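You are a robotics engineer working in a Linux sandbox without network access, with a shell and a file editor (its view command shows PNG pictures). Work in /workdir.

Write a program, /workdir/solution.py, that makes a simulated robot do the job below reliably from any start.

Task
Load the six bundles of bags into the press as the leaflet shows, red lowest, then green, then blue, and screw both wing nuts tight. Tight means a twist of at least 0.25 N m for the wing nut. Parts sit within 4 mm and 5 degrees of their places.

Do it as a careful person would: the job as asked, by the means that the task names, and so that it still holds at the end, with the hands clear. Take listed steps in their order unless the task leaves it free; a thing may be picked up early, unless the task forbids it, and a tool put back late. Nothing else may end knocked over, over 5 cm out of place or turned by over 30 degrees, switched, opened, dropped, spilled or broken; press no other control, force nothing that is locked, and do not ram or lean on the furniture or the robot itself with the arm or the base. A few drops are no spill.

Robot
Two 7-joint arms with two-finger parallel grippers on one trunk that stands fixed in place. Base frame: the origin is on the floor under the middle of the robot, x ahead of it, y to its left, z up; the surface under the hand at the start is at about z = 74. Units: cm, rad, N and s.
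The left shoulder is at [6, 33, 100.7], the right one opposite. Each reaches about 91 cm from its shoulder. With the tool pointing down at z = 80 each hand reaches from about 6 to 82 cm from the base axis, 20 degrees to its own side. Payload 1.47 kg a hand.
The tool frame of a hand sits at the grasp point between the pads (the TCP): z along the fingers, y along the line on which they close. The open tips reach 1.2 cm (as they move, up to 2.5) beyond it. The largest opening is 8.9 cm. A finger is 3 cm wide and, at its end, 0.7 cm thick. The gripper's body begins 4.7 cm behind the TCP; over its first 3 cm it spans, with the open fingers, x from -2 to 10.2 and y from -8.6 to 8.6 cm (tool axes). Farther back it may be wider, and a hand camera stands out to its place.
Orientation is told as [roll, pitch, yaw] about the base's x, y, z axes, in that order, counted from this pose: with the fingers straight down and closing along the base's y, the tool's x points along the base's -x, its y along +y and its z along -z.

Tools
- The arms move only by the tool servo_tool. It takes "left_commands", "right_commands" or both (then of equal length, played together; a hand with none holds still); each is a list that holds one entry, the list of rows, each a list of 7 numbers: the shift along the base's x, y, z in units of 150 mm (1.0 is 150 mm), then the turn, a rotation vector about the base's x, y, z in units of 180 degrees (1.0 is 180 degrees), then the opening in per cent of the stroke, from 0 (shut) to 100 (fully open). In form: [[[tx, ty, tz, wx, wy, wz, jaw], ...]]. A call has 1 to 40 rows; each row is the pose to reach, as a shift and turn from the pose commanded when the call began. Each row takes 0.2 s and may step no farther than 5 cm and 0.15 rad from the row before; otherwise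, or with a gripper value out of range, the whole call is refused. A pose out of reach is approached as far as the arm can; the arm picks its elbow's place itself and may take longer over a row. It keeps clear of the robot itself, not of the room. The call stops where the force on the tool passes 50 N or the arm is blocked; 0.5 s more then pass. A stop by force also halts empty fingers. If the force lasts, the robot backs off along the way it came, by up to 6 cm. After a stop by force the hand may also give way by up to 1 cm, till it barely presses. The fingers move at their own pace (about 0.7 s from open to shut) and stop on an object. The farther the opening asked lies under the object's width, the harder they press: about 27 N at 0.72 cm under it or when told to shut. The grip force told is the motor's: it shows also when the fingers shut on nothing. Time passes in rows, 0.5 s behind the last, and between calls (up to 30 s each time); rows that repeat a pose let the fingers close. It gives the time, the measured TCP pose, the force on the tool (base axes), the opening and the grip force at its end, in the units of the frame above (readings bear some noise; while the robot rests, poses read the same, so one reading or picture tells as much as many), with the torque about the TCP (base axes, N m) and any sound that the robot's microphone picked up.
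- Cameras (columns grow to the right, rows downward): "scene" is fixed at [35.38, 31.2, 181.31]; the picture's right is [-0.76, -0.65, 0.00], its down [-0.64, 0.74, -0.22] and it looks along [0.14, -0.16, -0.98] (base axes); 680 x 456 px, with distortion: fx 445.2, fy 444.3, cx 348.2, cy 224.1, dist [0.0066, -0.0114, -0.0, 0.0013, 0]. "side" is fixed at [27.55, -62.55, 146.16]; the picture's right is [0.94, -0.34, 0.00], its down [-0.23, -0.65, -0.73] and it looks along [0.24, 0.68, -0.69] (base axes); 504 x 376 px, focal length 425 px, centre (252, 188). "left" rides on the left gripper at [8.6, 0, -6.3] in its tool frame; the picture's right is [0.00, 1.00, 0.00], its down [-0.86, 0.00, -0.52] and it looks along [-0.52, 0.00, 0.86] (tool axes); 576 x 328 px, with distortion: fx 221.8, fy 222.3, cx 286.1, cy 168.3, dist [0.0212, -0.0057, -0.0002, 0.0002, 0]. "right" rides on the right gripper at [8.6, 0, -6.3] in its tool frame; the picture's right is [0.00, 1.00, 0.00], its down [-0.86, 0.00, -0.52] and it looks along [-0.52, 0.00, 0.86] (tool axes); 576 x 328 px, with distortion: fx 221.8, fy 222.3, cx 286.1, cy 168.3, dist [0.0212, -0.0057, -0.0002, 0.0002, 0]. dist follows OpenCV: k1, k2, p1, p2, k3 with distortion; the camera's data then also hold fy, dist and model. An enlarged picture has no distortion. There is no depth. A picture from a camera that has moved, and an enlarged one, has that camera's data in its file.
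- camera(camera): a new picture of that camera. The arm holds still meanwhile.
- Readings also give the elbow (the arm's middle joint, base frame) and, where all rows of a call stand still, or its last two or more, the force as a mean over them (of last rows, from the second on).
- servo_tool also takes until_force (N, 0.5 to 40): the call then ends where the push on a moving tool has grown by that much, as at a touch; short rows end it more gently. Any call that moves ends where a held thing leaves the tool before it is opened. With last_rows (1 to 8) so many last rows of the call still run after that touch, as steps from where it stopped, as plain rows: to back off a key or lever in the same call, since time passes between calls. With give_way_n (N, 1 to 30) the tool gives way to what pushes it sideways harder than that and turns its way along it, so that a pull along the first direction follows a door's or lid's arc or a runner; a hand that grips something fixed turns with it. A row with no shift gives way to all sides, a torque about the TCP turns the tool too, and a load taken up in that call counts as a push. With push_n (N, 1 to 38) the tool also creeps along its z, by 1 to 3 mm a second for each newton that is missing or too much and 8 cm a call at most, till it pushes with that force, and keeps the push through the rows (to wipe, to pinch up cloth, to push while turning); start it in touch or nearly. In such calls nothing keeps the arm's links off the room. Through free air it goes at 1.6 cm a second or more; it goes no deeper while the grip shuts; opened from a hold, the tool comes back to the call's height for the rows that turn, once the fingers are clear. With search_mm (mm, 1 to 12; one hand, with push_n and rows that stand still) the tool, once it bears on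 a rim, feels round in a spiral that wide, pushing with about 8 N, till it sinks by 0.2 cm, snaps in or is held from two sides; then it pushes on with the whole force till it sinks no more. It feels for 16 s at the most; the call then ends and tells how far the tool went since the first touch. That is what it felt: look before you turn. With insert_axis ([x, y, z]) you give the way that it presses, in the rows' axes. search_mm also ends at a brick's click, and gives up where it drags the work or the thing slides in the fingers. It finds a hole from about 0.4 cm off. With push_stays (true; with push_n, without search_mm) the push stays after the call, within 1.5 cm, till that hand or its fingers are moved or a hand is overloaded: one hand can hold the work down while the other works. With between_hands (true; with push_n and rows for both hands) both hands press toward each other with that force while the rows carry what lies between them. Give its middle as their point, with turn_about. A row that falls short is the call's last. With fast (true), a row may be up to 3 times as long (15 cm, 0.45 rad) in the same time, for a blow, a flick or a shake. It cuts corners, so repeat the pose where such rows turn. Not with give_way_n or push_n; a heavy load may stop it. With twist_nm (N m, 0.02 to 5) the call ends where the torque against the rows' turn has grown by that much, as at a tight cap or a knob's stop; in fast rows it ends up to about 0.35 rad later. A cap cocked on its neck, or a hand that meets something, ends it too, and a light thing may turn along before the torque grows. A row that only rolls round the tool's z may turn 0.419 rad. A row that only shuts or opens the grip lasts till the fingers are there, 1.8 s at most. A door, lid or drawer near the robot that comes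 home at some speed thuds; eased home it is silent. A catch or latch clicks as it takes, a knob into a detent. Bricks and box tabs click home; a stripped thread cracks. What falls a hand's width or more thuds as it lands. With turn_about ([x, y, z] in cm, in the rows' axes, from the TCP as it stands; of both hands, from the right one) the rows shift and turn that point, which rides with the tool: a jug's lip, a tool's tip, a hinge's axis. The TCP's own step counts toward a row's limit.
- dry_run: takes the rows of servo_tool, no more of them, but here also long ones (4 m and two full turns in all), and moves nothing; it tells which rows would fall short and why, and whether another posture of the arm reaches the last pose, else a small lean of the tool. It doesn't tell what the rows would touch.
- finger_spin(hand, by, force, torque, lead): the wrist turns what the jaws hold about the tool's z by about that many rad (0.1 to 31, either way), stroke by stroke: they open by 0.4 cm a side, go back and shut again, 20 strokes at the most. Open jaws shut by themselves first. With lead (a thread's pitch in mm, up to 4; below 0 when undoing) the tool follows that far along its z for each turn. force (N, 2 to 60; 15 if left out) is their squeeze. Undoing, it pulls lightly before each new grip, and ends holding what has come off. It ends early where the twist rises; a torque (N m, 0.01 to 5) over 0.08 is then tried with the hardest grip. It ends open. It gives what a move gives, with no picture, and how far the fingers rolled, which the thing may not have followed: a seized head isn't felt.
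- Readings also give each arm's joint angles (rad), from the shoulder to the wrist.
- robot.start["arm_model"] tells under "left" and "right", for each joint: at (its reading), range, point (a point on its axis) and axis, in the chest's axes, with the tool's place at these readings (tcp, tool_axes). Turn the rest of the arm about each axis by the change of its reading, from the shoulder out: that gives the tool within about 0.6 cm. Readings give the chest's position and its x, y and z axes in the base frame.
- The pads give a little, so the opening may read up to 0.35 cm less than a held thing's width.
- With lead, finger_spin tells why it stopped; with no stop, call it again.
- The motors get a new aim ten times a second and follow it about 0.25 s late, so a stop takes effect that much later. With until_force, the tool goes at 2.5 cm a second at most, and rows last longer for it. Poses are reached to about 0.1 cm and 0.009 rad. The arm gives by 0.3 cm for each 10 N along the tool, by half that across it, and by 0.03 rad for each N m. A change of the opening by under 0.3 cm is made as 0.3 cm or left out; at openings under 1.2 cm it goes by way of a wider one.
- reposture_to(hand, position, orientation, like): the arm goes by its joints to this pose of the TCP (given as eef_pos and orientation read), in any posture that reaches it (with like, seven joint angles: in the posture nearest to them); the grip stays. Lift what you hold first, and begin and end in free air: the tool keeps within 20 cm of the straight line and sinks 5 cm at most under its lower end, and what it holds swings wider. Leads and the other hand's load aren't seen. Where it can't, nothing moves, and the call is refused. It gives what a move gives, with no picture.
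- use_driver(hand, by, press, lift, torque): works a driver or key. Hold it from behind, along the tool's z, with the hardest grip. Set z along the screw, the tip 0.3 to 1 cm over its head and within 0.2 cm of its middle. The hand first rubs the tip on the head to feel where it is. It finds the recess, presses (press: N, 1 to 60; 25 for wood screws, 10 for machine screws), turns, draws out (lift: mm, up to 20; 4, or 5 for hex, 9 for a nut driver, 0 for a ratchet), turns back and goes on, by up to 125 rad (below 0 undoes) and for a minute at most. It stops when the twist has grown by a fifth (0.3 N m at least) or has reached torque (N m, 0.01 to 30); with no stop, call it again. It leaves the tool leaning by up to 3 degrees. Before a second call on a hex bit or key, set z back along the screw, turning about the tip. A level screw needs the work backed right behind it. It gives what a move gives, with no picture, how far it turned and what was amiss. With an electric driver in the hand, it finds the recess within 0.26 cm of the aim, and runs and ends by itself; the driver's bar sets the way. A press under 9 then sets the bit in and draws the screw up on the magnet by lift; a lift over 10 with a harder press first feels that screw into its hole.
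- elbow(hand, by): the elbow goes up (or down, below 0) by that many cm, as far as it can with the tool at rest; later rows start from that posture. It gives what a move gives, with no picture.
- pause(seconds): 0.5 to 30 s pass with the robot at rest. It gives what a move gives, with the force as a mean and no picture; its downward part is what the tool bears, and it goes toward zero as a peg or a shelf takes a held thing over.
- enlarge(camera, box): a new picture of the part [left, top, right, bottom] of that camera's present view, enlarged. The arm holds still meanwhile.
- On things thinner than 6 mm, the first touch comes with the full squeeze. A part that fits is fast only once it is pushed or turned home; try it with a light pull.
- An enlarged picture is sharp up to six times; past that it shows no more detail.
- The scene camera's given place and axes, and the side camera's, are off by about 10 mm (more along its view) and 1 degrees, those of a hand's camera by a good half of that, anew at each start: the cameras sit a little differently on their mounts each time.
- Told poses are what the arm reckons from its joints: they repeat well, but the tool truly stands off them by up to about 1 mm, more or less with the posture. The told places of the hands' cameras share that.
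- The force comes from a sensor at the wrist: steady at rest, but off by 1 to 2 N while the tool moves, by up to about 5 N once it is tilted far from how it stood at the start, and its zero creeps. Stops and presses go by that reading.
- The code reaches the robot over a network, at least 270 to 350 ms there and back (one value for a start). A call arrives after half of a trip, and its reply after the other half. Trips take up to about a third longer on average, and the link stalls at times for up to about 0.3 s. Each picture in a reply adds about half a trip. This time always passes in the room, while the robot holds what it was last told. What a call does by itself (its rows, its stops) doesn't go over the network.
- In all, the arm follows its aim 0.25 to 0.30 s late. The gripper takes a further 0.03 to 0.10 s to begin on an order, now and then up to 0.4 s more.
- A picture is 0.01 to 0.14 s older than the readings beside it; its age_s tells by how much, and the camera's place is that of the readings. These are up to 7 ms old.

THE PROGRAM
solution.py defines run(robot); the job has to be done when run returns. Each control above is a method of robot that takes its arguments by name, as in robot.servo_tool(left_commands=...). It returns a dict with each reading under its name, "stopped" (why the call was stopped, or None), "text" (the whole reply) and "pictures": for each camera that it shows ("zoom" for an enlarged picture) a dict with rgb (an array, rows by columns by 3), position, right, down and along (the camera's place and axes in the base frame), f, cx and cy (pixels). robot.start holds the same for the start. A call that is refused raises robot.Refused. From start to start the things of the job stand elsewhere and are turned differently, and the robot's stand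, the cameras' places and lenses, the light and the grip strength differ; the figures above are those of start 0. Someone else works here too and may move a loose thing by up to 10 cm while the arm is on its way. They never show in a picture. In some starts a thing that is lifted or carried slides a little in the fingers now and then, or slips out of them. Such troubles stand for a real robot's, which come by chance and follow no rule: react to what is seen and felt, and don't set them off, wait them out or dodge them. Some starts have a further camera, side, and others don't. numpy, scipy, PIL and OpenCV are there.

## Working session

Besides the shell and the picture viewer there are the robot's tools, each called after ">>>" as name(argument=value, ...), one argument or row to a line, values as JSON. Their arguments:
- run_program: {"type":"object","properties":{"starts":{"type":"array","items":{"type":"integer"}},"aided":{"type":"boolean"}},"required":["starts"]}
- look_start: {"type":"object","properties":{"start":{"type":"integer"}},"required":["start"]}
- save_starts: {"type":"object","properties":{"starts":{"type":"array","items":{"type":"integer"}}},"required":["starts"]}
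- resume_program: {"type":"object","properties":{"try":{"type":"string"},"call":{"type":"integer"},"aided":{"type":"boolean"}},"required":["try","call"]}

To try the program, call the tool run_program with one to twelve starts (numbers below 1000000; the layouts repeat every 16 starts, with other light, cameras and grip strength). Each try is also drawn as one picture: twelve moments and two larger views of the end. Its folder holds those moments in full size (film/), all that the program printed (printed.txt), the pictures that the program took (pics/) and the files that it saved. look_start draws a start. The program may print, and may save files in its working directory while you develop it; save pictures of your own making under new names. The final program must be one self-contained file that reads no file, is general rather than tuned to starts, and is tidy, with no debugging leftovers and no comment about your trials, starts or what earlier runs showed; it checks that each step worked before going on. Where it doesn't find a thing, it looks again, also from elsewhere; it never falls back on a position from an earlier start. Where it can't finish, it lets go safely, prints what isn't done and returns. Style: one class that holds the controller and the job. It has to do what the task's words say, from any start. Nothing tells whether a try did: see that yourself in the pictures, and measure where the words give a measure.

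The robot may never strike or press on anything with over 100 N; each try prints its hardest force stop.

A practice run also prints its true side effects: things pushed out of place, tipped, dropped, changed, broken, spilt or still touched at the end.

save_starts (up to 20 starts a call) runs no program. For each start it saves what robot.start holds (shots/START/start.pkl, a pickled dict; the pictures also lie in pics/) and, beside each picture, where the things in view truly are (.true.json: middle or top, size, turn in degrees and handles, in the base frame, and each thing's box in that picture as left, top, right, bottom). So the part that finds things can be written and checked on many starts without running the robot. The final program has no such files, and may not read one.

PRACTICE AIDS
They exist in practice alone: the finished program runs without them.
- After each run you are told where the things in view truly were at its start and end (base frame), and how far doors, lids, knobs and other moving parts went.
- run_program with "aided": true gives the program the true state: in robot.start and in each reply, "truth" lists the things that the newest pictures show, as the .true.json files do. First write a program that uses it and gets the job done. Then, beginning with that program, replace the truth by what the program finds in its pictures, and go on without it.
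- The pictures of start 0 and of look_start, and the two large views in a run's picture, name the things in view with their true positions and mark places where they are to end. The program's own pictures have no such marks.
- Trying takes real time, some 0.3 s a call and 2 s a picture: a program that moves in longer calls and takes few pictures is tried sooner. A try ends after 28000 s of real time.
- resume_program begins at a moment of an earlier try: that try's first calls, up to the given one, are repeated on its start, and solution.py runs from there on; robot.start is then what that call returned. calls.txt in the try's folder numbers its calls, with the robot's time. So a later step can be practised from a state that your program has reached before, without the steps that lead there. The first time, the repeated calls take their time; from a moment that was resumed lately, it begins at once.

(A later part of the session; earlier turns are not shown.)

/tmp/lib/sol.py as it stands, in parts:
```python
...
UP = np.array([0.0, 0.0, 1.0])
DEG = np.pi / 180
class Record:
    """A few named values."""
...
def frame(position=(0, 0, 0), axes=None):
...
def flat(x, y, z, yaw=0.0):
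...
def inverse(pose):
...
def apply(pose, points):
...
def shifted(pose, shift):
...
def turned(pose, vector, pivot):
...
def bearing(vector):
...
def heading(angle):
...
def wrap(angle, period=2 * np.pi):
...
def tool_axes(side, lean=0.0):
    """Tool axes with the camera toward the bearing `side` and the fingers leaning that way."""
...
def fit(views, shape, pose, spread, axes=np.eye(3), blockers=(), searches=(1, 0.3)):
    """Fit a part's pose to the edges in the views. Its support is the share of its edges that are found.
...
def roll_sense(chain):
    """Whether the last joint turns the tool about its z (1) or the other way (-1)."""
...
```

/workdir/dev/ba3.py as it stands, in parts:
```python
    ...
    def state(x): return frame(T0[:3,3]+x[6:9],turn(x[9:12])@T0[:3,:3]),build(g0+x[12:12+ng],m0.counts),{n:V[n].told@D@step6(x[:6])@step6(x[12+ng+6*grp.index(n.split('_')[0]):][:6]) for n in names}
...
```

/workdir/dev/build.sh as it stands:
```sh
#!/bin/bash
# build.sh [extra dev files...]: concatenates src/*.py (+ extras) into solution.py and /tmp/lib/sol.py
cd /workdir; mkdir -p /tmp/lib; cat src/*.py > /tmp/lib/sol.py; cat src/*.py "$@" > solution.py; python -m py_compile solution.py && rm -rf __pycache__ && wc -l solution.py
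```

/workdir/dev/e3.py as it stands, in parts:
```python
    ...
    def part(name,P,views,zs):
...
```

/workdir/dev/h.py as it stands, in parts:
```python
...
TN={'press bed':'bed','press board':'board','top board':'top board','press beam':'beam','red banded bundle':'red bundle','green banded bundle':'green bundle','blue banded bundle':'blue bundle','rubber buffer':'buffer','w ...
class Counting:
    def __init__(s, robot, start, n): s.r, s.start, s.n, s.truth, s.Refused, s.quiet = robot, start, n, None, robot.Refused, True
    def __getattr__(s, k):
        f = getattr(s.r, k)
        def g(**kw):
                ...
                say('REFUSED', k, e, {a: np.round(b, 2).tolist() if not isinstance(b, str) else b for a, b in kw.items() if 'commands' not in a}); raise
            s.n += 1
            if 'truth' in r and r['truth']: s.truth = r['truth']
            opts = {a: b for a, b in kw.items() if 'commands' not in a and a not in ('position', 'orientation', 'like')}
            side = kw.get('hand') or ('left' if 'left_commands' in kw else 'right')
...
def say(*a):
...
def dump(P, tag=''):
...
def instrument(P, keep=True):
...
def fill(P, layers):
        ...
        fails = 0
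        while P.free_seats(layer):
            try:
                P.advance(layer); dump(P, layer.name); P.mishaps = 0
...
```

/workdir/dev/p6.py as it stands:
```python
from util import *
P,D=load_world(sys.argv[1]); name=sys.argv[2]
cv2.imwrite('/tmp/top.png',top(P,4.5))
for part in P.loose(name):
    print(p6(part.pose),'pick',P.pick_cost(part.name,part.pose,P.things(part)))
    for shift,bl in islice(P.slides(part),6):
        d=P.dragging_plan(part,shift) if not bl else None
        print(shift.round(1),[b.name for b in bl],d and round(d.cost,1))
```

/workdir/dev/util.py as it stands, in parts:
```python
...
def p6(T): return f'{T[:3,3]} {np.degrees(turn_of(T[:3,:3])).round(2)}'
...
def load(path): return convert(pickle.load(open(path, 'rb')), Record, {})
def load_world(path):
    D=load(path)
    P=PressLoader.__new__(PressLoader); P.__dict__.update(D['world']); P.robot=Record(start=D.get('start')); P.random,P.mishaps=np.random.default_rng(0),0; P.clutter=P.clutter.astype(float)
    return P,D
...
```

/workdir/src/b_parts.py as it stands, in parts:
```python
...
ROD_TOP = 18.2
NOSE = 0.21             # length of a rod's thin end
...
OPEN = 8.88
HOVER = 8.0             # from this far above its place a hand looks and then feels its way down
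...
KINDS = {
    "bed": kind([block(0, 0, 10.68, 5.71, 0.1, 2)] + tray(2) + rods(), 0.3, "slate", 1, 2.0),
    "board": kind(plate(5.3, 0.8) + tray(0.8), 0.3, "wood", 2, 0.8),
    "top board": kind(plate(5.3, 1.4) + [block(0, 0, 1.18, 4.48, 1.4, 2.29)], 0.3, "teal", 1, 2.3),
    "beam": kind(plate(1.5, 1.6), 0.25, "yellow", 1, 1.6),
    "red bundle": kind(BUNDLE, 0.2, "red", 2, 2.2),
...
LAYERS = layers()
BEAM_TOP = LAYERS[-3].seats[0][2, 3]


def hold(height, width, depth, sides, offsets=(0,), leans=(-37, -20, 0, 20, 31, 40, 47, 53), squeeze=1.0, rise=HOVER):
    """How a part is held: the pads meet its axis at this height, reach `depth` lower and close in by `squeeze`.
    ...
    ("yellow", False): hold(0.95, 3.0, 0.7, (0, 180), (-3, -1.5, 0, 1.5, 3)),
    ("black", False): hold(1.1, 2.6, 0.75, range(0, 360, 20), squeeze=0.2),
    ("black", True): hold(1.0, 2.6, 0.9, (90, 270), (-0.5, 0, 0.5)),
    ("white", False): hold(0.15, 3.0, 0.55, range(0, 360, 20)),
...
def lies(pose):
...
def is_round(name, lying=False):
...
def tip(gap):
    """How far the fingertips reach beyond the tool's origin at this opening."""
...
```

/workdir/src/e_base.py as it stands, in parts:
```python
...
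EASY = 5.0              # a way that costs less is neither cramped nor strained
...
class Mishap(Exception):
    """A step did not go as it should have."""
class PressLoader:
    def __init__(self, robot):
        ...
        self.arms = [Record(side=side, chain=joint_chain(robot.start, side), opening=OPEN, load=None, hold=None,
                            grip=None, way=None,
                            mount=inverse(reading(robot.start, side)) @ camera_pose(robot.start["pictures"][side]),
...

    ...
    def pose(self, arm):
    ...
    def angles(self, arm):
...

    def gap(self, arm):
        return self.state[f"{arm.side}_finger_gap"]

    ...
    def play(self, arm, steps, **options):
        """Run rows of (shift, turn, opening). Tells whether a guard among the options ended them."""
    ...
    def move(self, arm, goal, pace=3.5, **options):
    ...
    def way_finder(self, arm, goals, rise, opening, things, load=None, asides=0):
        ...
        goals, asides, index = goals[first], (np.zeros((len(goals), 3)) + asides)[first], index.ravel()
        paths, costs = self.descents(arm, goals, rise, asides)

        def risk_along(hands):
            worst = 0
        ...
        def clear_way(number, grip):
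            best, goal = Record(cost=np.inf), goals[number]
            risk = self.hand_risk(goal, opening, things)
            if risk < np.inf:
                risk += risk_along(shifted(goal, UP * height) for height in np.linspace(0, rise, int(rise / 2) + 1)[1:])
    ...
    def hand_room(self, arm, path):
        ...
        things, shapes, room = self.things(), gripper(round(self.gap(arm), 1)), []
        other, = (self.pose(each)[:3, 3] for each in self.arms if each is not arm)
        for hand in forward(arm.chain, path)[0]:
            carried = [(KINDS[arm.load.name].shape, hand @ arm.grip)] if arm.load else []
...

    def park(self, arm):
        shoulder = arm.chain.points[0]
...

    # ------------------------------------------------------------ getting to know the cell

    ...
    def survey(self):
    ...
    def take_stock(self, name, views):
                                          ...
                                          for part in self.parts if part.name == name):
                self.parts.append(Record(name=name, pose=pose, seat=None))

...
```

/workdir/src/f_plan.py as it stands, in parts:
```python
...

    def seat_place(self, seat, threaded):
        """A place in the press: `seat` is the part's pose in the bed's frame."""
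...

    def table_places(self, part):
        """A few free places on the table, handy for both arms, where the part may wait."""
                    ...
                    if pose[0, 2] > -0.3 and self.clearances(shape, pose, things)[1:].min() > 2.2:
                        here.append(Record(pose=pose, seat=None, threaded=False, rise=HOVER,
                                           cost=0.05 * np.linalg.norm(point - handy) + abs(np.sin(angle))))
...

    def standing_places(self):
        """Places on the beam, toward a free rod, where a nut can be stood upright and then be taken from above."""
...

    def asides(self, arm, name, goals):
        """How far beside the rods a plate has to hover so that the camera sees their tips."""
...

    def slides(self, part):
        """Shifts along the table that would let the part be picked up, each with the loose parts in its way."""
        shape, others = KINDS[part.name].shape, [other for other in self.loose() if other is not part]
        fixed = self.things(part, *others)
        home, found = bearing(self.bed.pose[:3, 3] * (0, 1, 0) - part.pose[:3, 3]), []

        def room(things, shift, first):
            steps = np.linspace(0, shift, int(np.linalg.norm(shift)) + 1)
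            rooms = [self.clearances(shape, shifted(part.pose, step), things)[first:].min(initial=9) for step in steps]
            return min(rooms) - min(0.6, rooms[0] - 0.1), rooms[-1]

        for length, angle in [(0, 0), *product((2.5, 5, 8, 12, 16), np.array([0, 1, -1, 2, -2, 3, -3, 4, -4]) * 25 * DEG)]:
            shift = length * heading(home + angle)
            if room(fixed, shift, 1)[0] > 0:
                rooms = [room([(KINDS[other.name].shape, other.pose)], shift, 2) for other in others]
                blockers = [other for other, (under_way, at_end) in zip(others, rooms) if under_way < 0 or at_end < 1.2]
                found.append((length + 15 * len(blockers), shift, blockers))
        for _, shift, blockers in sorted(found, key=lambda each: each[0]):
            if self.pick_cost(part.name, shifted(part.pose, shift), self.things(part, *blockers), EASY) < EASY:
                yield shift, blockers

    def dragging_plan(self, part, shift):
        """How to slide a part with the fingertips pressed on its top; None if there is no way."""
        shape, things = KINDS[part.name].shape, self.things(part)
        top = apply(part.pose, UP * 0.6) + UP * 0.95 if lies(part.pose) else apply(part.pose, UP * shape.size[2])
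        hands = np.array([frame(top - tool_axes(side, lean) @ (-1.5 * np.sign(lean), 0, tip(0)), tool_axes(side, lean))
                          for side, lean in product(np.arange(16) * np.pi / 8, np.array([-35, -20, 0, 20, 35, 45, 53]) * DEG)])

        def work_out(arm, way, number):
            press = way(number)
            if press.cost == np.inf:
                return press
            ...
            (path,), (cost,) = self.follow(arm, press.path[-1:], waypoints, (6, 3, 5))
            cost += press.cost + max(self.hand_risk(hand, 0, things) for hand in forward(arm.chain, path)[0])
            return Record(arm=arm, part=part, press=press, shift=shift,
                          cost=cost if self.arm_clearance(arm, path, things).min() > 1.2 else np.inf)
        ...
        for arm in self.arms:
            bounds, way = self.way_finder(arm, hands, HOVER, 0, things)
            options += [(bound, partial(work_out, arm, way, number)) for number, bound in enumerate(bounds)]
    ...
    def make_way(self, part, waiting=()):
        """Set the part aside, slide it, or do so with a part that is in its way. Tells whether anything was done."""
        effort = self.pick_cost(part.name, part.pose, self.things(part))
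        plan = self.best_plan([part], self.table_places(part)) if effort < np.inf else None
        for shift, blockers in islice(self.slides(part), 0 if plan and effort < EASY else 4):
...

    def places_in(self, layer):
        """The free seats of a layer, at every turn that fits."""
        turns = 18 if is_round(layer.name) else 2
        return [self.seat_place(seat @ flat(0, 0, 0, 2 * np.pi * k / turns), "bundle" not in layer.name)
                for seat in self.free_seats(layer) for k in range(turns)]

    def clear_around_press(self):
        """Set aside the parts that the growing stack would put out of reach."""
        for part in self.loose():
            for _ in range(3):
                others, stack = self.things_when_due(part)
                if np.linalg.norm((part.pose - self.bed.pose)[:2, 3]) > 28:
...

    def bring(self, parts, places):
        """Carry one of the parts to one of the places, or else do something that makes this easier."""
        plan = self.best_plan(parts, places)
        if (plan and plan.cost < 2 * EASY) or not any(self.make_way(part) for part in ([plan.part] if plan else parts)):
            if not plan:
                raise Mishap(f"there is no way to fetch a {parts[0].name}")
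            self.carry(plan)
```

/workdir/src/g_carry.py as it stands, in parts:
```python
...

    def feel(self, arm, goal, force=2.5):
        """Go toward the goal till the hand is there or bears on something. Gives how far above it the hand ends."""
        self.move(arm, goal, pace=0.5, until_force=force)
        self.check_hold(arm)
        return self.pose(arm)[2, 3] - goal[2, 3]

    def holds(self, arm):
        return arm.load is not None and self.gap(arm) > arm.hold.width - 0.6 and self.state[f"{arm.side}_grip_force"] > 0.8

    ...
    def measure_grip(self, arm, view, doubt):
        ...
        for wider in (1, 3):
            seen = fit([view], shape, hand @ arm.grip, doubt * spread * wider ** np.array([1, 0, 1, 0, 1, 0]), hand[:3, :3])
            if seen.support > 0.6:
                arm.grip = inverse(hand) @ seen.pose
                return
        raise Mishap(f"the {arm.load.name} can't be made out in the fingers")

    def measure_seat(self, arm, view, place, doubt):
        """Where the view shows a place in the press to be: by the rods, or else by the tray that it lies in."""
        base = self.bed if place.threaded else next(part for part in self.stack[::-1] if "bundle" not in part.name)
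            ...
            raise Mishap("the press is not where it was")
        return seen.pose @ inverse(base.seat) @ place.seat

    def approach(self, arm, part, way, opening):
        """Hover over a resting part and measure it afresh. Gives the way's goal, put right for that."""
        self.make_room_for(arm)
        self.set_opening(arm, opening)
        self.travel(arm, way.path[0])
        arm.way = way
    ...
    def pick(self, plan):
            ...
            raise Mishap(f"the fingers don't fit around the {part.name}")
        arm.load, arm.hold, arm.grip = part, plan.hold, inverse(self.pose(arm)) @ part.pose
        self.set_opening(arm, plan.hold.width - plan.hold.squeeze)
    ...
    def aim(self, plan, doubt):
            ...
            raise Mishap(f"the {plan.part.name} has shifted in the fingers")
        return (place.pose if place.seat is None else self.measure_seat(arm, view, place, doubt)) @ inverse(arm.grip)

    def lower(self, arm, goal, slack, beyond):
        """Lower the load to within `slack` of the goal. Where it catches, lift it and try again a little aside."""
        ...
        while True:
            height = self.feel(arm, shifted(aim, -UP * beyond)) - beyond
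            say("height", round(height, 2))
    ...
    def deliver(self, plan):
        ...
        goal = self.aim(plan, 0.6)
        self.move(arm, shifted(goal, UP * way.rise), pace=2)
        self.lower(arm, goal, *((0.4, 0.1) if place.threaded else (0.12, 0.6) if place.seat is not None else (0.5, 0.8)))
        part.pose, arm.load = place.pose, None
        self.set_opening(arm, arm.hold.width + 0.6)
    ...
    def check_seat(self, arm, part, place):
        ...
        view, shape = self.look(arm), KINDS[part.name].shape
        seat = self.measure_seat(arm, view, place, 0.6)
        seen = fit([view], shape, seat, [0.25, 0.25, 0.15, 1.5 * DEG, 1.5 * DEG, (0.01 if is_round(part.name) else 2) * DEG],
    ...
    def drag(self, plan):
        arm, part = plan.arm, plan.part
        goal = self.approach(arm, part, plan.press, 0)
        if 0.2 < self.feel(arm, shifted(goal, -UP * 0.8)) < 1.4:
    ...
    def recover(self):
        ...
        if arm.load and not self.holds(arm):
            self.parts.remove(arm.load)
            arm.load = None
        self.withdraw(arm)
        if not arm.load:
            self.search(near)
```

View /tmp/top.png

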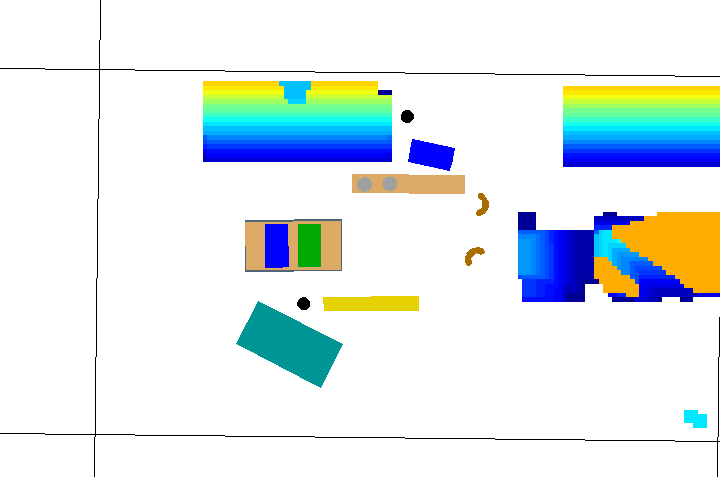

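```bash
cd /workdir
python - <<'EOF'
def sub(p,*pairs):
    s=open(p).read()
    for a,b in pairs:
        assert s.count(a)==1,(p,a,s.count(a))
        s=s.replace(a,b)
    open(p,'w').write(s)
def cut(p,a,b,new):
    s=open(p).read(); i=s.index(a); j=s.index(b,i) if b else len(s); open(p,'w').write(s[:i]+new+s[j:])
sub('src/b_parts.py',("range(0, 360, 20), squeeze=0.2)","range(0, 360, 20), squeeze=0.4)"),
  ("hold(1.0, 2.6, 0.9, (90, 270), (-0.5, 0, 0.5))","hold(1.0, 2.6, 0.9, (90, 270), (-0.5, 0, 0.5), squeeze=0.42)"),
  ("BEAM_TOP = LAYERS[-3].seats[0][2, 3]\n",'LET_GO = {"buffer": ROD_TOP - 1.5, "washer": ROD_TOP - 1.5, "nut": ROD_TOP - NOSE}      # heights on the rod\n'))
sub('src/e_base.py',("grip=None, way=None,","grip=None, bias=None, way=None,"),
  ('''            risk = self.hand_risk(goal, opening, things)
''','''            risk = self.hand_risk(goal, opening, things) if np.linalg.norm((goal[:3, 3] - berth)[:2]) > 25 else np.inf
'''),
  ('''        paths, costs = self.descents(arm, goals, rise, asides)
''','''        paths, costs = self.descents(arm, goals, rise, asides)
        berth = self.berth(self.other(arm))
'''),
  ('''        other, = (self.pose(each)[:3, 3] for each in self.arms if each is not arm)
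''','''        other = self.pose(self.other(arm))[:3, 3]
'''),
  ('''    def gap(self, arm):''','''    def other(self, arm):
        return self.arms[arm is self.arms[0]]

    def gap(self, arm):'''),
  ('''        self.make_room_for(arm)
        self.set_opening(arm, OPEN)''','''        self.park(self.other(arm))
        self.set_opening(arm, OPEN)'''),
  ("pose=pose, seat=None))","pose=pose, seat=None, moves=0))"))
cut('src/e_base.py','    def park(self, arm):','    # ------------------------------------------------------------ getting to know','''    def berth(self, arm, share=1.0):
        return np.array([30, arm.chain.points[0, 1] * share, 110])

    def park(self, arm):
        if np.linalg.norm((self.pose(arm)[:3, 3] - self.berth(arm))[:2]) > 12:
            shares = np.array([1.15, 1, 0.85, 0.7])
            self.travel_to_any(arm, [frame(self.berth(arm, share), tool_axes(0)) for share in shares], -3 * shares)

''')
p='src/f_plan.py'
cut(p,'    def seat_place','    def table_places','')
cut(p,'    def standing_places','    def asides','')
sub(p,("Record(pose=pose, seat=None, threaded=False, rise=HOVER,","Record(pose=pose, seat=None, threaded=False, rise=HOVER,"))
cut(p,'    def slides','    def dragging_plan','''    def slides(self, part):
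        """Shifts along the table after which the part can be picked up, or slid on to where it can.

        Each comes with the loose parts that are in its way.
        """
        shape, others = KINDS[part.name].shape, [other for other in self.loose() if other is not part]
        fixed = self.things(part, *others)
        home, found = bearing(self.bed.pose[:3, 3] * (0, 1, 0) - part.pose[:3, 3]), []

        def room(things, legs, first):
            corners = np.cumsum([np.zeros(3), *legs], 0)
            steps = np.concatenate([np.linspace(a, b, int(np.linalg.norm(b - a)) + 1) for a, b in zip(corners, corners[1:])])
            rooms = [self.clearances(shape, shifted(part.pose, step), things)[first:].min(initial=9) for step in steps]
            return min(rooms) - min(0.6, rooms[0] - 0.1), rooms[-1]

        ways = [[length * heading(home + angle * DEG)]
                for length, angle in [(0, 0), *product((2.5, 5, 8, 12, 16), range(-100, 101, 25))]]
        ways += [[aside * heading(home + angle * DEG), length * heading(home)]
                 for aside, angle, length in product((5, 8, 12), (-130, -105, -80, 80, 105, 130), (10, 16))]
        for legs in ways:
            if room(fixed, legs, 1)[0] > 0:
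                rooms = [room([(KINDS[other.name].shape, other.pose)], legs, 2) for other in others]
                blockers = [other for other, (under_way, at_end) in zip(others, rooms) if under_way < 0 or at_end < 1.2]
                found.append((np.linalg.norm(legs, axis=1).sum() + 10 * len(legs) + 15 * len(blockers), legs, blockers))
        for _, legs, blockers in sorted(found, key=lambda each: each[0]):
            end, things = shifted(part.pose, sum(legs)), self.things(part, *blockers)
            doubts = (0, -12 * DEG, 12 * DEG) if legs[0].any() and not is_round(part.name, lies(end)) else (0,)
            if all(self.pick_cost(part.name, turned(end, UP * doubt, end[:3, 3]), things, EASY) < EASY for doubt in doubts):
                yield legs[0], blockers

''')
sub(p,('''        hands = np.array([frame(top - tool_axes(side, lean) @ (-1.5 * np.sign(lean), 0, tip(0)), tool_axes(side, lean))''',
'''        opening = 2.4 if "bundle" in part.name else 0
        hands = np.array([frame(top - tool_axes(side, lean) @ (-1.5 * np.sign(lean), 0, tip(opening)), tool_axes(side, lean))'''),
 ("self.hand_risk(hand, 0, things) for hand in forward","self.hand_risk(hand, opening, things) for hand in forward"),
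 ("press=press, shift=shift,","press=press, shift=shift, opening=opening,"),
 ("self.way_finder(arm, hands, HOVER, 0, things)","self.way_finder(arm, hands, HOVER, opening, things)"),
 ('''        effort = self.pick_cost(part.name, part.pose, self.things(part))
        plan''','''        part.moves += 1
        effort = self.pick_cost(part.name, part.pose, self.things(part))
        plan'''))
cut(p,'    def places_in','    def clear_around_press','''    def places_in(self, layer):
        """The free seats of a layer, at every turn that fits. `release` is where the hand lets go, in the bed's frame."""
        turns, threaded, places = 18 if layer.name in LET_GO else 2, "bundle" not in layer.name, []
        for seat, number in product(self.free_seats(layer), range(turns)):
            seat = seat @ flat(0, 0, 0, 2 * np.pi * number / turns)
            release = shifted(seat, UP * (LET_GO.get(layer.name, seat[2, 3]) - seat[2, 3]))
            places.append(Record(pose=self.bed.pose @ release, seat=seat, release=release, threaded=threaded, cost=0.0,
                                 rise=ROD_TOP + 2.5 - release[2, 3] if threaded else HOVER))
        return places

''')
cut(p,'    def bring',None,'''    def bring(self, parts, places):
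        """Carry one of the parts to one of the places, or else do something that makes this easier."""
        plan = self.best_plan(parts, places)
        if plan and (plan.cost < 2 * EASY or plan.part.moves > 1):
            return self.carry(plan)
        if not any(self.make_way(part) for part in ([plan.part] if plan else sorted(parts, key=lambda part: part.moves))):
            if not plan:
                raise Mishap(f"there is no way to fetch a {parts[0].name}")
            self.carry(plan)
''')
p='src/g_carry.py'
sub(p,('''    def feel(self, arm, goal, force=2.5):''','''    def feel(self, arm, goal, pace=0.5):'''),
 ("self.move(arm, goal, pace=0.5, until_force=force)","self.move(arm, goal, pace, until_force=2.5)"),
 ('''_grip_force"] > 0.8''','''_grip_force"] > 1.0'''),
 ('''            seen = fit([view], shape, hand @ arm.grip, doubt''','''            seen = fit([view], shape, hand @ shifted(arm.grip, arm.bias), doubt'''),
 ("arm.grip = inverse(hand) @ seen.pose\n","arm.grip = shifted(inverse(hand) @ seen.pose, -arm.bias)\n"),
 ('''    def measure_seat(self, arm, view, place, doubt):
        """Where the view shows a place in the press to be: by the rods, or else by the tray that it lies in."""''',
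  '''    def allow_for_squeeze(self, arm):
        """A squeezed part looks smaller and so farther off: learn by how much, while its height is still known."""
        hand, middle = self.pose(arm), KINDS[arm.load.name].shape.middle
        self.measure_grip(arm, self.look_at(arm, arm.load), 0.5)
        sight = apply(arm.grip, middle) - arm.mount[:3, 3]
        error = (apply(hand @ arm.grip, middle) - apply(arm.load.pose, middle))[2]
        arm.bias = sight * np.clip(error / min(hand[2, :3] @ sight, -3), -0.03, 0.06)
        arm.grip = shifted(arm.grip, -arm.bias)

    def measure_bed(self, arm, view, place, doubt):
        """Where the view shows the bed to be: by the rods, or else by the tray that the place lies in."""'''),
 ("return seen.pose @ inverse(base.seat) @ place.seat","return seen.pose @ inverse(base.seat)"),
 ("else self.measure_seat(arm, view, place, doubt)) @","else self.measure_bed(arm, view, place, doubt) @ place.release) @"),
 ("seat = self.measure_seat(arm, view, place, 0.6)","seat = self.measure_bed(arm, view, place, 0.6) @ place.seat"),
 ('''        self.make_room_for(arm)
        self.set_opening(arm, opening)''','''        self.park(self.other(arm))
        self.set_opening(arm, opening)'''),
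 ('''        self.make_room_for(arm)
        self.travel(arm, way.path[0])
        self.check_hold''','''        self.park(self.other(arm))
        self.travel(arm, way.path[0])
        self.check_hold'''),
 ("arm.load, arm.hold, arm.grip = part, plan.hold, inverse(self.pose(arm)) @ part.pose","arm.load, arm.hold, arm.grip, arm.bias = part, plan.hold, inverse(self.pose(arm)) @ part.pose, np.zeros(3)"),
 ('''        self.check_hold(arm)
        self.lift(arm, 3, pace=0.7)''','''        self.check_hold(arm)
        if part.name == "buffer":
            self.allow_for_squeeze(arm)
        self.lift(arm, 3, pace=0.7)'''),
 ("def lower(self, arm, goal, slack, beyond):","def lower(self, arm, goal, slack, beyond, pace=0.5):"),
 ("height = self.feel(arm, shifted(aim, -UP * beyond)) - beyond","height = self.feel(arm, shifted(aim, -UP * beyond), pace) - beyond"),
 ('''        self.move(arm, shifted(goal, UP * way.rise), pace=2)
        self.lower(arm, goal, *((0.4, 0.1) if place.threaded else (0.12, 0.6) if place.seat is not None else (0.5, 0.8)))
''','''        if part.name in LET_GO and place.threaded:
            self.move(arm, shifted(goal, UP * (way.rise - 1.9)), pace=1)
            self.lower(arm, goal, 0.45, 0, pace=0.14)
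        else:
            self.move(arm, shifted(goal, UP * way.rise), pace=2)
            self.lower(arm, goal, *((0.4, 0.1) if place.threaded else (0.12, 0.6) if place.seat is not None else (0.5, 0.8)))
'''),
 ("goal = self.approach(arm, part, plan.press, 0)","goal = self.approach(arm, part, plan.press, plan.opening)"),
 ('''            self.parts.remove(arm.load)
            arm.load = None
''','''            self.parts.remove(arm.load)
            arm.load = None
            self.set_opening(arm, arm.hold.width + 0.6)
'''))
sub('dev/h.py',("            s.n += 1\n","            s.n += 1\n            if s.n > s.limit: raise RuntimeError('call limit')\n"),
  ("class Counting:\n","class Counting:\n    limit = 1100\n"),
  ("        while P.free_seats(layer):\n","        for _ in range(16):\n            if not P.free_seats(layer): break\n"))
sub('dev/util.py',("P.clutter=P.clutter.astype(float)","P.clutter=P.clutter.astype(float); [vars(p).setdefault('moves',0) for p in P.parts]"))
EOF
cat > dev/n2.py <<'EOF'

def roll(P, arm): return P.angles(arm)[6] * roll_sense(arm.chain)
def twist(P, arm, angle, step=0.4, **options):
    count = int(abs(angle) / step) + 1
    rows = [(np.zeros(3), -UP * angle * k / count, arm.opening) for k in [*range(1, count + 1), count]]
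    try: stopped = P.play(arm, rows, **options)
    except Mishap as e:
        if step < 0.15 or 'stopped' in str(e): raise
        return twist(P, arm, angle, 0.14, **options)
    say('twist', round(angle, 2), 'q', P.angles(arm), 'ori', P.state[arm.side + '_orientation'])
    return stopped
def see_nut(P, arm, nut):
    v = P.look(arm, apply(nut.pose, KINDS['nut'].shape.middle), 2)
    s = fit([v], KINDS['nut'].shape, nut.pose, [0.1, 0.1, 0.2, 3 * DEG, 3 * DEG, 12 * DEG], blockers=P.things(nut))
    say('nut seen', round(s.support, 2), p6(inverse(P.bed.pose) @ s.pose))
    return s
def nut_test(P, swing):
    layer = LAYERS[-1]
    for _ in range(4):
        try:
            held = [a.load for a in P.arms if a.load]
            plan = P.best_plan(held or P.loose('nut'), P.places_in(layer))
            arm, nut, way, place = plan.arm, plan.part, plan.put, plan.place
            say('plan', plan.cost, p6(way.goal))
            if not held: P.pick(plan)
            P.park(P.other(arm)); P.travel(arm, way.path[0]); P.check_hold(arm)
            goal = P.aim(plan, 1.0); arm.way = way
            P.move(arm, shifted(goal, UP * way.rise))
            goal = P.aim(plan, 0.6)
            break
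        except Mishap as e:
            say('MISHAP', e); P.recover()
    say('grip', p6(arm.grip), 'goal', p6(goal))
    P.move(arm, shifted(goal, UP * 0.8), pace=1); dump(P, 'over rod')
    h = P.feel(arm, shifted(goal, -UP * 0.8), 0.08) - 0.8; say('nut height', h); print('touch', round(h, 2), end=' ')
    P.state = P.robot.pause(seconds=0.5)
    nut.pose = P.pose(arm) @ arm.grip; see_nut(P, arm, nut)
    if swing:
        pivot = (P.pose(arm) @ arm.grip)[:3, 3] - P.pose(arm)[:3, 3]
        for k in range(2):
            pivot = (P.pose(arm) @ arm.grip)[:3, 3] - P.pose(arm)[:3, 3]
            twist(P, arm, 0.3, 0.06, push_n=2, insert_axis=[0, 0, -1], turn_about=pivot.tolist())
            say('height', P.pose(arm)[2, 3] - goal[2, 3])
        P.lift(arm, 0.4, pace=0.08, until_force=2.5); say('pull', P.pose(arm)[2, 3] - goal[2, 3])
        if not P.state['stopped']: P.feel(arm, shifted(P.pose(arm), -UP * 0.8), 0.08)
    nut.pose = P.pose(arm) @ arm.grip; arm.load = None
    P.set_opening(arm, 5.8); s = see_nut(P, arm, nut)
    P.lift(arm, 3, pace=0.7); see_nut(P, arm, nut)
    if swing: P.lift(arm, 3); twist(P, arm, -0.6, 0.12)
    P.withdraw(arm); dump(P, 'nut on rod')
    top = (P.bed.pose @ place.release)[:3, 3]; nut.pose = flat(*top, bearing(nut.pose[:3, 0]))
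    options = []
    for a in P.arms:
        g = frame(top + UP * (0.25 + tip(1.9)), tool_axes(bearing(top - a.chain.points[0])))
        options.append((P.way_finder(a, g[None], 4, 5.8, P.things(nut))[1](0), a))
    way, arm = min(options, key=lambda o: o[0].cost)
    P.park(P.other(arm)); P.set_opening(arm, 5.8); P.travel(arm, way.path[0]); arm.way = way
    P.move(arm, shifted(way.goal, UP * 4))
    s = see_nut(P, arm, nut)
    if s.support < 0.6: print('no nut'); P.withdraw(arm); P.parts.remove(nut); return
    nut.pose = flat(*s.pose[:3, 3], bearing(s.pose[:3, 0]))
    back = wrap(bearing(P.pose(arm)[:3, 0]) - bearing(nut.pose[:3, 0]) + roll(P, arm) + 1.2, np.pi) - 1.2 - roll(P, arm)
    twist(P, arm, back)
    s = see_nut(P, arm, nut); nut.pose = flat(*s.pose[:3, 3], bearing(s.pose[:3, 0]))
    P.feel(arm, frame(nut.pose[:3, 3] + UP * (0.25 + tip(1.9)), P.pose(arm)[:3, :3])); dump(P, 'around nut')
    s = see_nut(P, arm, nut)
    P.move(arm, frame(s.pose[:3, 3] + UP * (0.25 + tip(1.9)), P.pose(arm)[:3, :3])); nut.pose = flat(*s.pose[:3, 3], bearing(s.pose[:3, 0]))
    z0 = P.pose(arm)[2, 3]
    for stroke in range(6):
        grip = inverse(P.pose(arm)) @ nut.pose
        P.set_opening(arm, 0.9); stopped = False
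        total = (2.6 if stroke == 0 else 1.9) - roll(P, arm)
        for k in range(3 if stroke < 3 else 1):
            stopped = twist(P, arm, total / (3 if stroke < 3 else 1), 0.2 if stroke < 4 else 0.4, push_n=2.5, twist_nm=0.15)
            say('stroke', stroke, 'z', round(P.pose(arm)[2, 3] - z0, 2))
            if stopped: break
        hand = P.pose(arm); nut.pose = hand @ grip
        P.set_opening(arm, 5.8); s = see_nut(P, arm, nut)
        print(round((inverse(P.bed.pose) @ s.pose)[2, 3], 2), end=' ')
        if s.support < 0.6 or stopped: break
        nut.pose = flat(*s.pose[:3, 3], bearing(s.pose[:3, 0]))
        twist(P, arm, -np.pi)
        P.move(arm, frame(np.r_[hand[:2, 3], nut.pose[2, 3] + 0.25 + tip(1.9)], tool_axes(bearing(P.pose(arm)[:3, 0]))))
    P.lift(arm, 4.5, pace=1.5); twist(P, arm, -roll(P, arm)); P.withdraw(arm)
    nut.seat = place.seat; P.stack.append(nut)
    return place.seat
def ring_test(P, used):
    P.check_seat = lambda arm, part, place: (P.look(arm), P.parts.remove(part))
    P.missing = lambda name: 0
    for layer in LAYERS[-2], LAYERS[-3], LAYERS[-2], LAYERS[-3]:
        places = [p for p in P.places_in(layer) if used is None or p.seat[0, 3] != used[0, 3]]
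        try:
            P.bring(P.loose(layer.name), places)
        except Mishap as e:
            say('MISHAP', e); print(P.robot.n, e); P.recover()
            if any(a.load for a in P.arms): return
def run(robot):
    P = PressLoader(Counting(robot, robot.start, 0)); P.robot.limit = 260
    try:
        P.survey(); dump(P, 'survey'); instrument(P)
        ring_test(P, nut_test(P, P.bed.pose[0, 3] < 63))
    except Exception:
        say(traceback.format_exc()); print(traceback.format_exc()[-300:])
EOF
dev/build.sh; cat > dev/p7.py <<'EOF'
from util import *
f=lambda h: np.degrees(np.arctan2(h[2,0],-h[2,2]))
for st in sys.argv[1:]:
    P,D=load_world(f'/tmp/stacked_{st}.pkl'); out=st
    for n in P.loose('nut'):
        t=time.time(); pl=P.best_plan([n],P.places_in(LAYERS[-1]))
        out+=f" | {n.pose[:2,3].round()} "+(f"{pl.arm.side[0]}{pl.cost:.1f} pick {pl.pick.cost:.1f}/{f(pl.pick.goal):.0f} put {pl.put.cost:.1f}/{f(pl.put.goal):.0f}" if pl else 'none')+f' {time.time()-t:.0f}s'
    print(out,flush=True)
EOF
cd dev; export OMP_NUM_THREADS=1; (python p7.py 0 1 2 3 4 5 6 7 & python p7.py 8 9 10 11 12 13 14; wait) | sort -n; python p6.py ../runs/017_start9/w0322.pkl 'blue bundle'
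```

```text
1543 solution.py
0 | [ 81. -21.] none 0s | [84. -7.] none 0s
1 | [ 53. -11.] l3.2 pick 2.7/0 put 0.4/-90 4s | [ 74. -37.] r0.9 pick 0.7/-20 put 0.0/70 2s
2 | [53.  3.] l0.2 pick 0.1/-20 put 0.0/70 5s | [ 78. -28.] r0.6 pick 0.4/-20 put 0.0/70 1s
3 | [ 57. -30.] r0.5 pick 0.0/0 put 0.5/90 1s | [ 83. -29.] none 0s
4 | [ 61. -12.] r0.2 pick 0.0/-20 put 0.0/70 2s | [ 63. -26.] r0.5 pick 0.0/0 put 0.5/90 2s
5 | [ 51. -36.] r0.5 pick 0.0/0 put 0.5/90 2s | [ 64. -40.] none 2s
6 | [ 54. -21.] r0.5 pick 0.0/0 put 0.5/90 2s | [ 48. -28.] r0.5 pick 0.0/0 put 0.5/90 2s
7 | [ 51. -35.] r0.4 pick 0.0/0 put 0.4/-90 2s | [ 63. -35.] r0.5 pick 0.0/0 put 0.5/90 2s
8 | [ 61. -15.] r0.5 pick 0.0/0 put 0.5/90 4s | [ 74. -32.] r0.9 pick 0.4/0 put 0.5/90 1s
9 | [ 59. -35.] r0.5 pick 0.0/0 put 0.5/90 2s | [ 70. -39.] r0.7 pick 0.2/0 put 0.5/90 2s
10 | [ 51. -35.] r0.5 pick 0.0/0 put 0.5/90 2s | [ 81. -26.] none 0s
11 | [ 66. -29.] r0.6 pick 0.0/0 put 0.5/90 2s | [ 53. -19.] r0.5 pick 0.0/0 put 0.5/90 2s
12 | [ 87. -29.] none 0s | [ 71. -27.] none 2s
13 | [ 68. -36.] r0.7 pick 0.2/0 put 0.5/90 1s | [ 83. -22.] r0.9 pick 0.2/31 put 0.2/-59 1s
14 | [ 87. -14.] r1.7 pick 0.8/40 put 0.2/-50 1s | [ 75. -32.] r1.4 pick 0.8/0 put 0.6/90 1s
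[ 81.098 -26.363  73.992] [  0.    -0.   167.49] pick inf
```

```bash
cd /workdir; cat > dev/ed.py <<'EOF'
def sub(p,*pairs):
    s=open(p).read()
    for a,b in pairs:
        assert s.count(a)==1,(p,a,s.count(a))
        s=s.replace(a,b)
    open(p,'w').write(s)
def cut(p,a,b,new):
    s=open(p).read(); i=s.index(a); j=s.index(b,i) if b else len(s); open(p,'w').write(s[:i]+new+s[j:])
EOF
PYTHONPATH=dev python - <<'EOF'
from ed import *
cut('src/f_plan.py','        ways += [[aside','        for legs in ways','''        ways += [[aside * heading(angle * DEG), length * heading(np.pi)]
                 for aside, angle, length in product((4, 8, 12, 16), (-90, -70, 70, 90), (10, 16))]
''')
EOF
dev/build.sh; cd dev; time OMP_NUM_THREADS=1 python p6.py ../runs/017_start9/w0322.pkl 'blue bundle'; OMP_NUM_THREADS=1 python p6.py $(ls ../runs/017_start9/w02[89]*|tail -1) 'blue bundle'; cd ..; dev/build.sh dev/h.py dev/n2.py
```

```text
1543 solution.py
[ 81.098 -26.363  73.992] [  0.    -0.   167.49] pick inf
[  5.5 -15.    0. ] [] 0.4
[ 82.99  -30.586  73.983] [  0.01  -0.06 158.92] pick inf
[  0. -16.   0.] [] 0.6
1732 solution.py
real	0m2.007s
user	0m1.926s
sys	0m0.065s
```

```bash
cd /workdir; PYTHONPATH=dev python - <<'EOF'
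from ed import *
sub('src/f_plan.py',('''        for legs in ways:
            if room(fixed, legs, 1)[0] > 0:''','''        for legs in ways:
            reach = min(np.hypot(*(part.pose[:3, 3] + legs[0] - arm.chain.points[0])[:2]) for arm in self.arms)
            if (len(legs) == 1 or reach < 82) and room(fixed, legs, 1)[0] > 0:'''))
EOF
dev/build.sh dev/h.py dev/n2.py
```

```text
1733 solution.py
```

>>> run_program(
  starts=[1,2,4,9],
  aided=true,
)

```text
start 1: the program ran to its end; ended at 478 s after 213 calls; force stops 0; side effects: none; picture: runs/018_start1/film.png
truly, at the start (base frame, cm): press bed middle [64.5, 4.2, 83.1], turned -90.0 degrees; red banded bundle middle [62.0, 36.4, 75.1], turned -85.0 degrees; red banded bundle middle [84.5, -28.6, 75.1], turned 66.0 degrees; press board middle [42.2, 35.5, 74.8], turned 129.0 degrees; green banded bundle middle [74.7, 8.0, 75.1], turned -178.0 degrees; green banded bundle middle [64.5, 26.4, 75.1], turned -8.0 degrees; press board middle [37.5, -16.9, 74.8], turned -48.0 degrees; blue banded bundle middle [63.2, 44.2, 75.1], turned 90.0 degrees; blue banded bundle middle [63.2, -34.2, 75.1], turned -96.0 degrees; top board middle [42.7, 14.1, 75.1], turned 12.0 degrees; press beam middle [74.1, 28.3, 74.8], turned -89.0 degrees; rubber buffer middle [47.5, 0.2, 74.9], turned 123.0 degrees; rubber buffer middle [62.3, -21.2, 74.9], turned 19.0 degrees; washer middle [74.9, -10.3, 75.9], turned -91.0 degrees; washer middle [74.7, -16.3, 75.9], turned -91.0 degrees; wing nut middle [54.7, -10.6, 74.9], turned 112.0 degrees
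truly, at the end (base frame, cm): press bed middle [64.5, 4.2, 83.1], turned -90.0 degrees; red banded bundle middle [62.0, 36.4, 75.1], turned -85.0 degrees; red banded bundle middle [84.5, -28.6, 75.1], turned 66.0 degrees; press board middle [42.2, 35.5, 74.8], turned 129.0 degrees; green banded bundle middle [74.7, 8.0, 75.1], turned -178.0 degrees; green banded bundle middle [64.5, 26.4, 75.1], turned -8.0 degrees; press board middle [37.5, -16.9, 74.8], turned -48.0 degrees; blue banded bundle middle [63.2, 44.2, 75.1], turned 90.0 degrees; blue banded bundle middle [63.2, -34.2, 75.1], turned -96.0 degrees; top board middle [42.7, 14.1, 75.1], turned 12.0 degrees; press beam middle [74.1, 28.3, 74.8], turned -89.0 degrees; rubber buffer middle [64.5, -4.5, 77.2], turned -117.0 degrees; rubber buffer middle [64.4, -4.6, 79.3], turned -79.0 degrees; washer middle [64.6, -4.6, 78.2], turned -99.0 degrees; washer middle [64.5, -4.6, 76.1], turned -56.0 degrees; wing nut middle [54.7, -10.6, 74.9], turned 112.0 degrees
touch -0.79 16.81 16.82 16.72 16.64 16.57 16.51

start 2: the program ran to its end; ended at 258 s after 88 calls; force stops 0; side effects: none; picture: runs/018_start2/film.png
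truly, at the start (base frame, cm): press bed middle [63.9, 15.6, 83.1], turned -97.0 degrees; red banded bundle middle [65.4, 51.2, 75.1], turned -68.0 degrees; red banded bundle middle [88.3, -29.7, 75.1], turned -41.0 degrees; press board middle [41.9, 45.0, 74.8], turned 170.0 degrees; green banded bundle middle [59.5, -7.0, 75.1], turned -73.0 degrees; green banded bundle middle [62.5, 40.3, 75.1], turned 135.0 degrees; press board middle [41.7, -14.2, 74.8], turned 129.0 degrees; blue banded bundle middle [64.5, 31.2, 75.1], turned -90.0 degrees; blue banded bundle middle [62.8, -21.2, 75.1], turned -6.0 degrees; top board middle [45.5, 20.6, 75.1], turned -119.0 degrees; press beam middle [75.0, 39.8, 74.8], turned -85.0 degrees; rubber buffer middle [74.9, 22.1, 74.9], turned 128.0 degrees; rubber buffer middle [75.9, 7.3, 74.9], turned 25.0 degrees; washer middle [73.1, 0.0, 75.9], turned -87.0 degrees; washer middle [73.4, -6.0, 75.9], turned -87.0 degrees; wing nut middle [51.7, 2.5, 74.9], turned -51.0 degrees
truly, at the end (base frame, cm): press bed middle [63.9, 15.6, 83.1], turned -97.0 degrees; red banded bundle middle [65.4, 51.2, 75.1], turned -68.0 degrees; red banded bundle middle [88.3, -29.7, 75.1], turned -41.0 degrees; press board middle [41.9, 45.0, 74.8], turned 170.0 degrees; green banded bundle middle [59.5, -7.0, 75.1], turned -73.0 degrees; green banded bundle middle [62.5, 40.3, 75.1], turned 135.0 degrees; press board middle [41.7, -14.2, 74.8], turned 129.0 degrees; blue banded bundle middle [64.5, 31.2, 75.1], turned -90.0 degrees; blue banded bundle middle [62.8, -21.2, 75.1], turned -6.0 degrees; top board middle [45.5, 20.6, 75.1], turned -119.0 degrees; press beam middle [75.0, 39.8, 74.8], turned -85.0 degrees; rubber buffer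 middle [74.9, 22.1, 74.9], turned 128.0 degrees; rubber buffer middle [75.9, 7.3, 74.9], turned 25.0 degrees; washer middle [73.1, 0.0, 75.9], turned -87.0 degrees; washer middle [73.4, -6.0, 75.9], turned -87.0 degrees; wing nut middle [45.0, 3.3, 74.9], turned -61.0 degrees
[0, 3] < 63))
                 ~~~~~~~~^^^^^^^^^^^^^^^^^^^^^^^^^^
  File "solution.py", line 1663, in nut_test
    say('grip', p6(arm.grip), 'goal', p6(goal))
                                         ^^^^
UnboundLocalError: cannot access local variable 'goal' where it is not associated with a value

start 4: the program ran to its end; ended at 155 s after 57 calls; force stops 0; side effects: prs nut0 is still touched; picture: runs/018_start4/film.png
truly, at the start (base frame, cm): press bed middle [61.1, 3.1, 83.1], turned -95.0 degrees; red banded bundle middle [62.7, 40.6, 75.1], turned -54.0 degrees; red banded bundle middle [64.5, -20.8, 75.1], turned -90.0 degrees; press board middle [35.8, 23.7, 74.8], turned 60.0 degrees; green banded bundle middle [84.0, -30.5, 75.1], turned 158.0 degrees; green banded bundle middle [60.0, 29.2, 75.1], turned -103.0 degrees; press board middle [39.1, -19.5, 74.8], turned -171.0 degrees; blue banded bundle middle [61.8, 20.1, 75.1], turned -88.0 degrees; blue banded bundle middle [74.4, -38.7, 75.1], turned -178.0 degrees; top board middle [37.8, -0.3, 75.1], turned 27.0 degrees; press beam middle [73.4, 34.4, 74.8], turned -89.0 degrees; rubber buffer middle [84.6, 31.4, 74.9], turned 9.0 degrees; rubber buffer middle [73.2, 8.6, 74.9], turned -118.0 degrees; washer middle [73.0, -9.0, 75.9], turned -88.0 degrees; washer middle [73.2, -15.0, 75.9], turned -88.0 degrees; wing nut middle [62.8, -27.1, 74.9], turned -38.0 degrees
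truly, at the end (base frame, cm): press bed middle [61.1, 3.1, 83.1], turned -95.0 degrees; red banded bundle middle [62.7, 40.6, 75.1], turned -54.0 degrees; red banded bundle middle [64.5, -20.8, 75.1], turned -90.0 degrees; press board middle [35.8, 23.7, 74.8], turned 60.0 degrees; green banded bundle middle [84.0, -30.5, 75.1], turned 158.0 degrees; green banded bundle middle [60.0, 29.2, 75.1], turned -103.0 degrees; press board middle [39.1, -19.5, 74.8], turned -171.0 degrees; blue banded bundle middle [61.8, 20.1, 75.1], turned -88.0 degrees; blue banded bundle middle [74.4, -38.7, 75.1], turned -178.0 degrees; top board middle [37.8, -0.3, 75.1], turned 27.0 degrees; press beam middle [73.4, 34.4, 74.8], turned -89.0 degrees; rubber buffer middle [84.6, 31.4, 74.9], turned 9.0 degrees; rubber buffer middle [73.2, 8.6, 74.9], turned -118.0 degrees; washer middle [73.0, -9.0, 75.9], turned -88.0 degrees; washer middle [73.2, -15.0, 75.9], turned -88.0 degrees; wing nut middle [61.7, 11.9, 103.3], turned 126.0 degrees
[0, 3] < 63))
                 ~~~~~~~~^^^^^^^^^^^^^^^^^^^^^^^^^^
  File "solution.py", line 1663, in nut_test
    say('grip', p6(arm.grip), 'goal', p6(goal))
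                                         ^^^^
UnboundLocalError: cannot access local variable 'goal' where it is not associated with a value

start 9: the program ran to its end; ended at 153 s after 57 calls; force stops 0; side effects: prs nut0 is still touched; picture: runs/018_start9/film.png
truly, at the start (base frame, cm): press bed middle [60.8, 4.4, 83.1], turned -89.0 degrees; red banded bundle middle [65.6, 37.1, 75.1], turned 101.0 degrees; red banded bundle middle [60.8, -25.4, 75.1], turned 1.0 degrees; press board middle [48.1, 32.4, 74.8], turned -79.0 degrees; green banded bundle middle [61.4, -15.0, 75.1], turned -110.0 degrees; green banded bundle middle [65.6, 24.4, 75.1], turned -97.0 degrees; press board middle [40.1, -21.6, 74.8], turned -53.0 degrees; blue banded bundle middle [87.8, 36.6, 75.1], turned -157.0 degrees; blue banded bundle middle [83.1, -30.7, 75.1], turned 160.0 degrees; top board middle [38.9, 4.9, 75.1], turned 63.0 degrees; press beam middle [74.2, 29.2, 74.8], turned -90.0 degrees; rubber buffer middle [71.6, 10.0, 74.9], turned 168.0 degrees; rubber buffer middle [89.2, -21.0, 74.9], turned 103.0 degrees; washer middle [74.6, -11.3, 75.9], turned -90.0 degrees; washer middle [74.6, -17.3, 75.9], turned -90.0 degrees; wing nut middle [58.6, -35.9, 74.9], turned -49.0 degrees
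truly, at the end (base frame, cm): press bed middle [60.8, 4.4, 83.1], turned -89.0 degrees; red banded bundle middle [65.6, 37.1, 75.1], turned 101.0 degrees; red banded bundle middle [60.8, -25.4, 75.1], turned 1.0 degrees; press board middle [48.1, 32.4, 74.8], turned -79.0 degrees; green banded bundle middle [61.4, -15.0, 75.1], turned -110.0 degrees; green banded bundle middle [65.6, 24.4, 75.1], turned -97.0 degrees; press board middle [40.1, -21.6, 74.8], turned -53.0 degrees; blue banded bundle middle [87.8, 36.6, 75.1], turned -157.0 degrees; blue banded bundle middle [83.1, -30.7, 75.1], turned 160.0 degrees; top board middle [38.9, 4.9, 75.1], turned 63.0 degrees; press beam middle [74.2, 29.2, 74.8], turned -90.0 degrees; rubber buffer middle [71.6, 10.0, 74.9], turned 168.0 degrees; rubber buffer middle [89.2, -21.0, 74.9], turned 103.0 degrees; washer middle [74.6, -11.3, 75.9], turned -90.0 degrees; washer middle [74.6, -17.3, 75.9], turned -90.0 degrees; wing nut middle [60.7, 13.1, 103.7], turned 131.0 degrees
[0, 3] < 63))
                 ~~~~~~~~^^^^^^^^^^^^^^^^^^^^^^^^^^
  File "solution.py", line 1663, in nut_test
    say('grip', p6(arm.grip), 'goal', p6(goal))
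                                         ^^^^
UnboundLocalError: cannot access local variable 'goal' where it is not associated with a value
```

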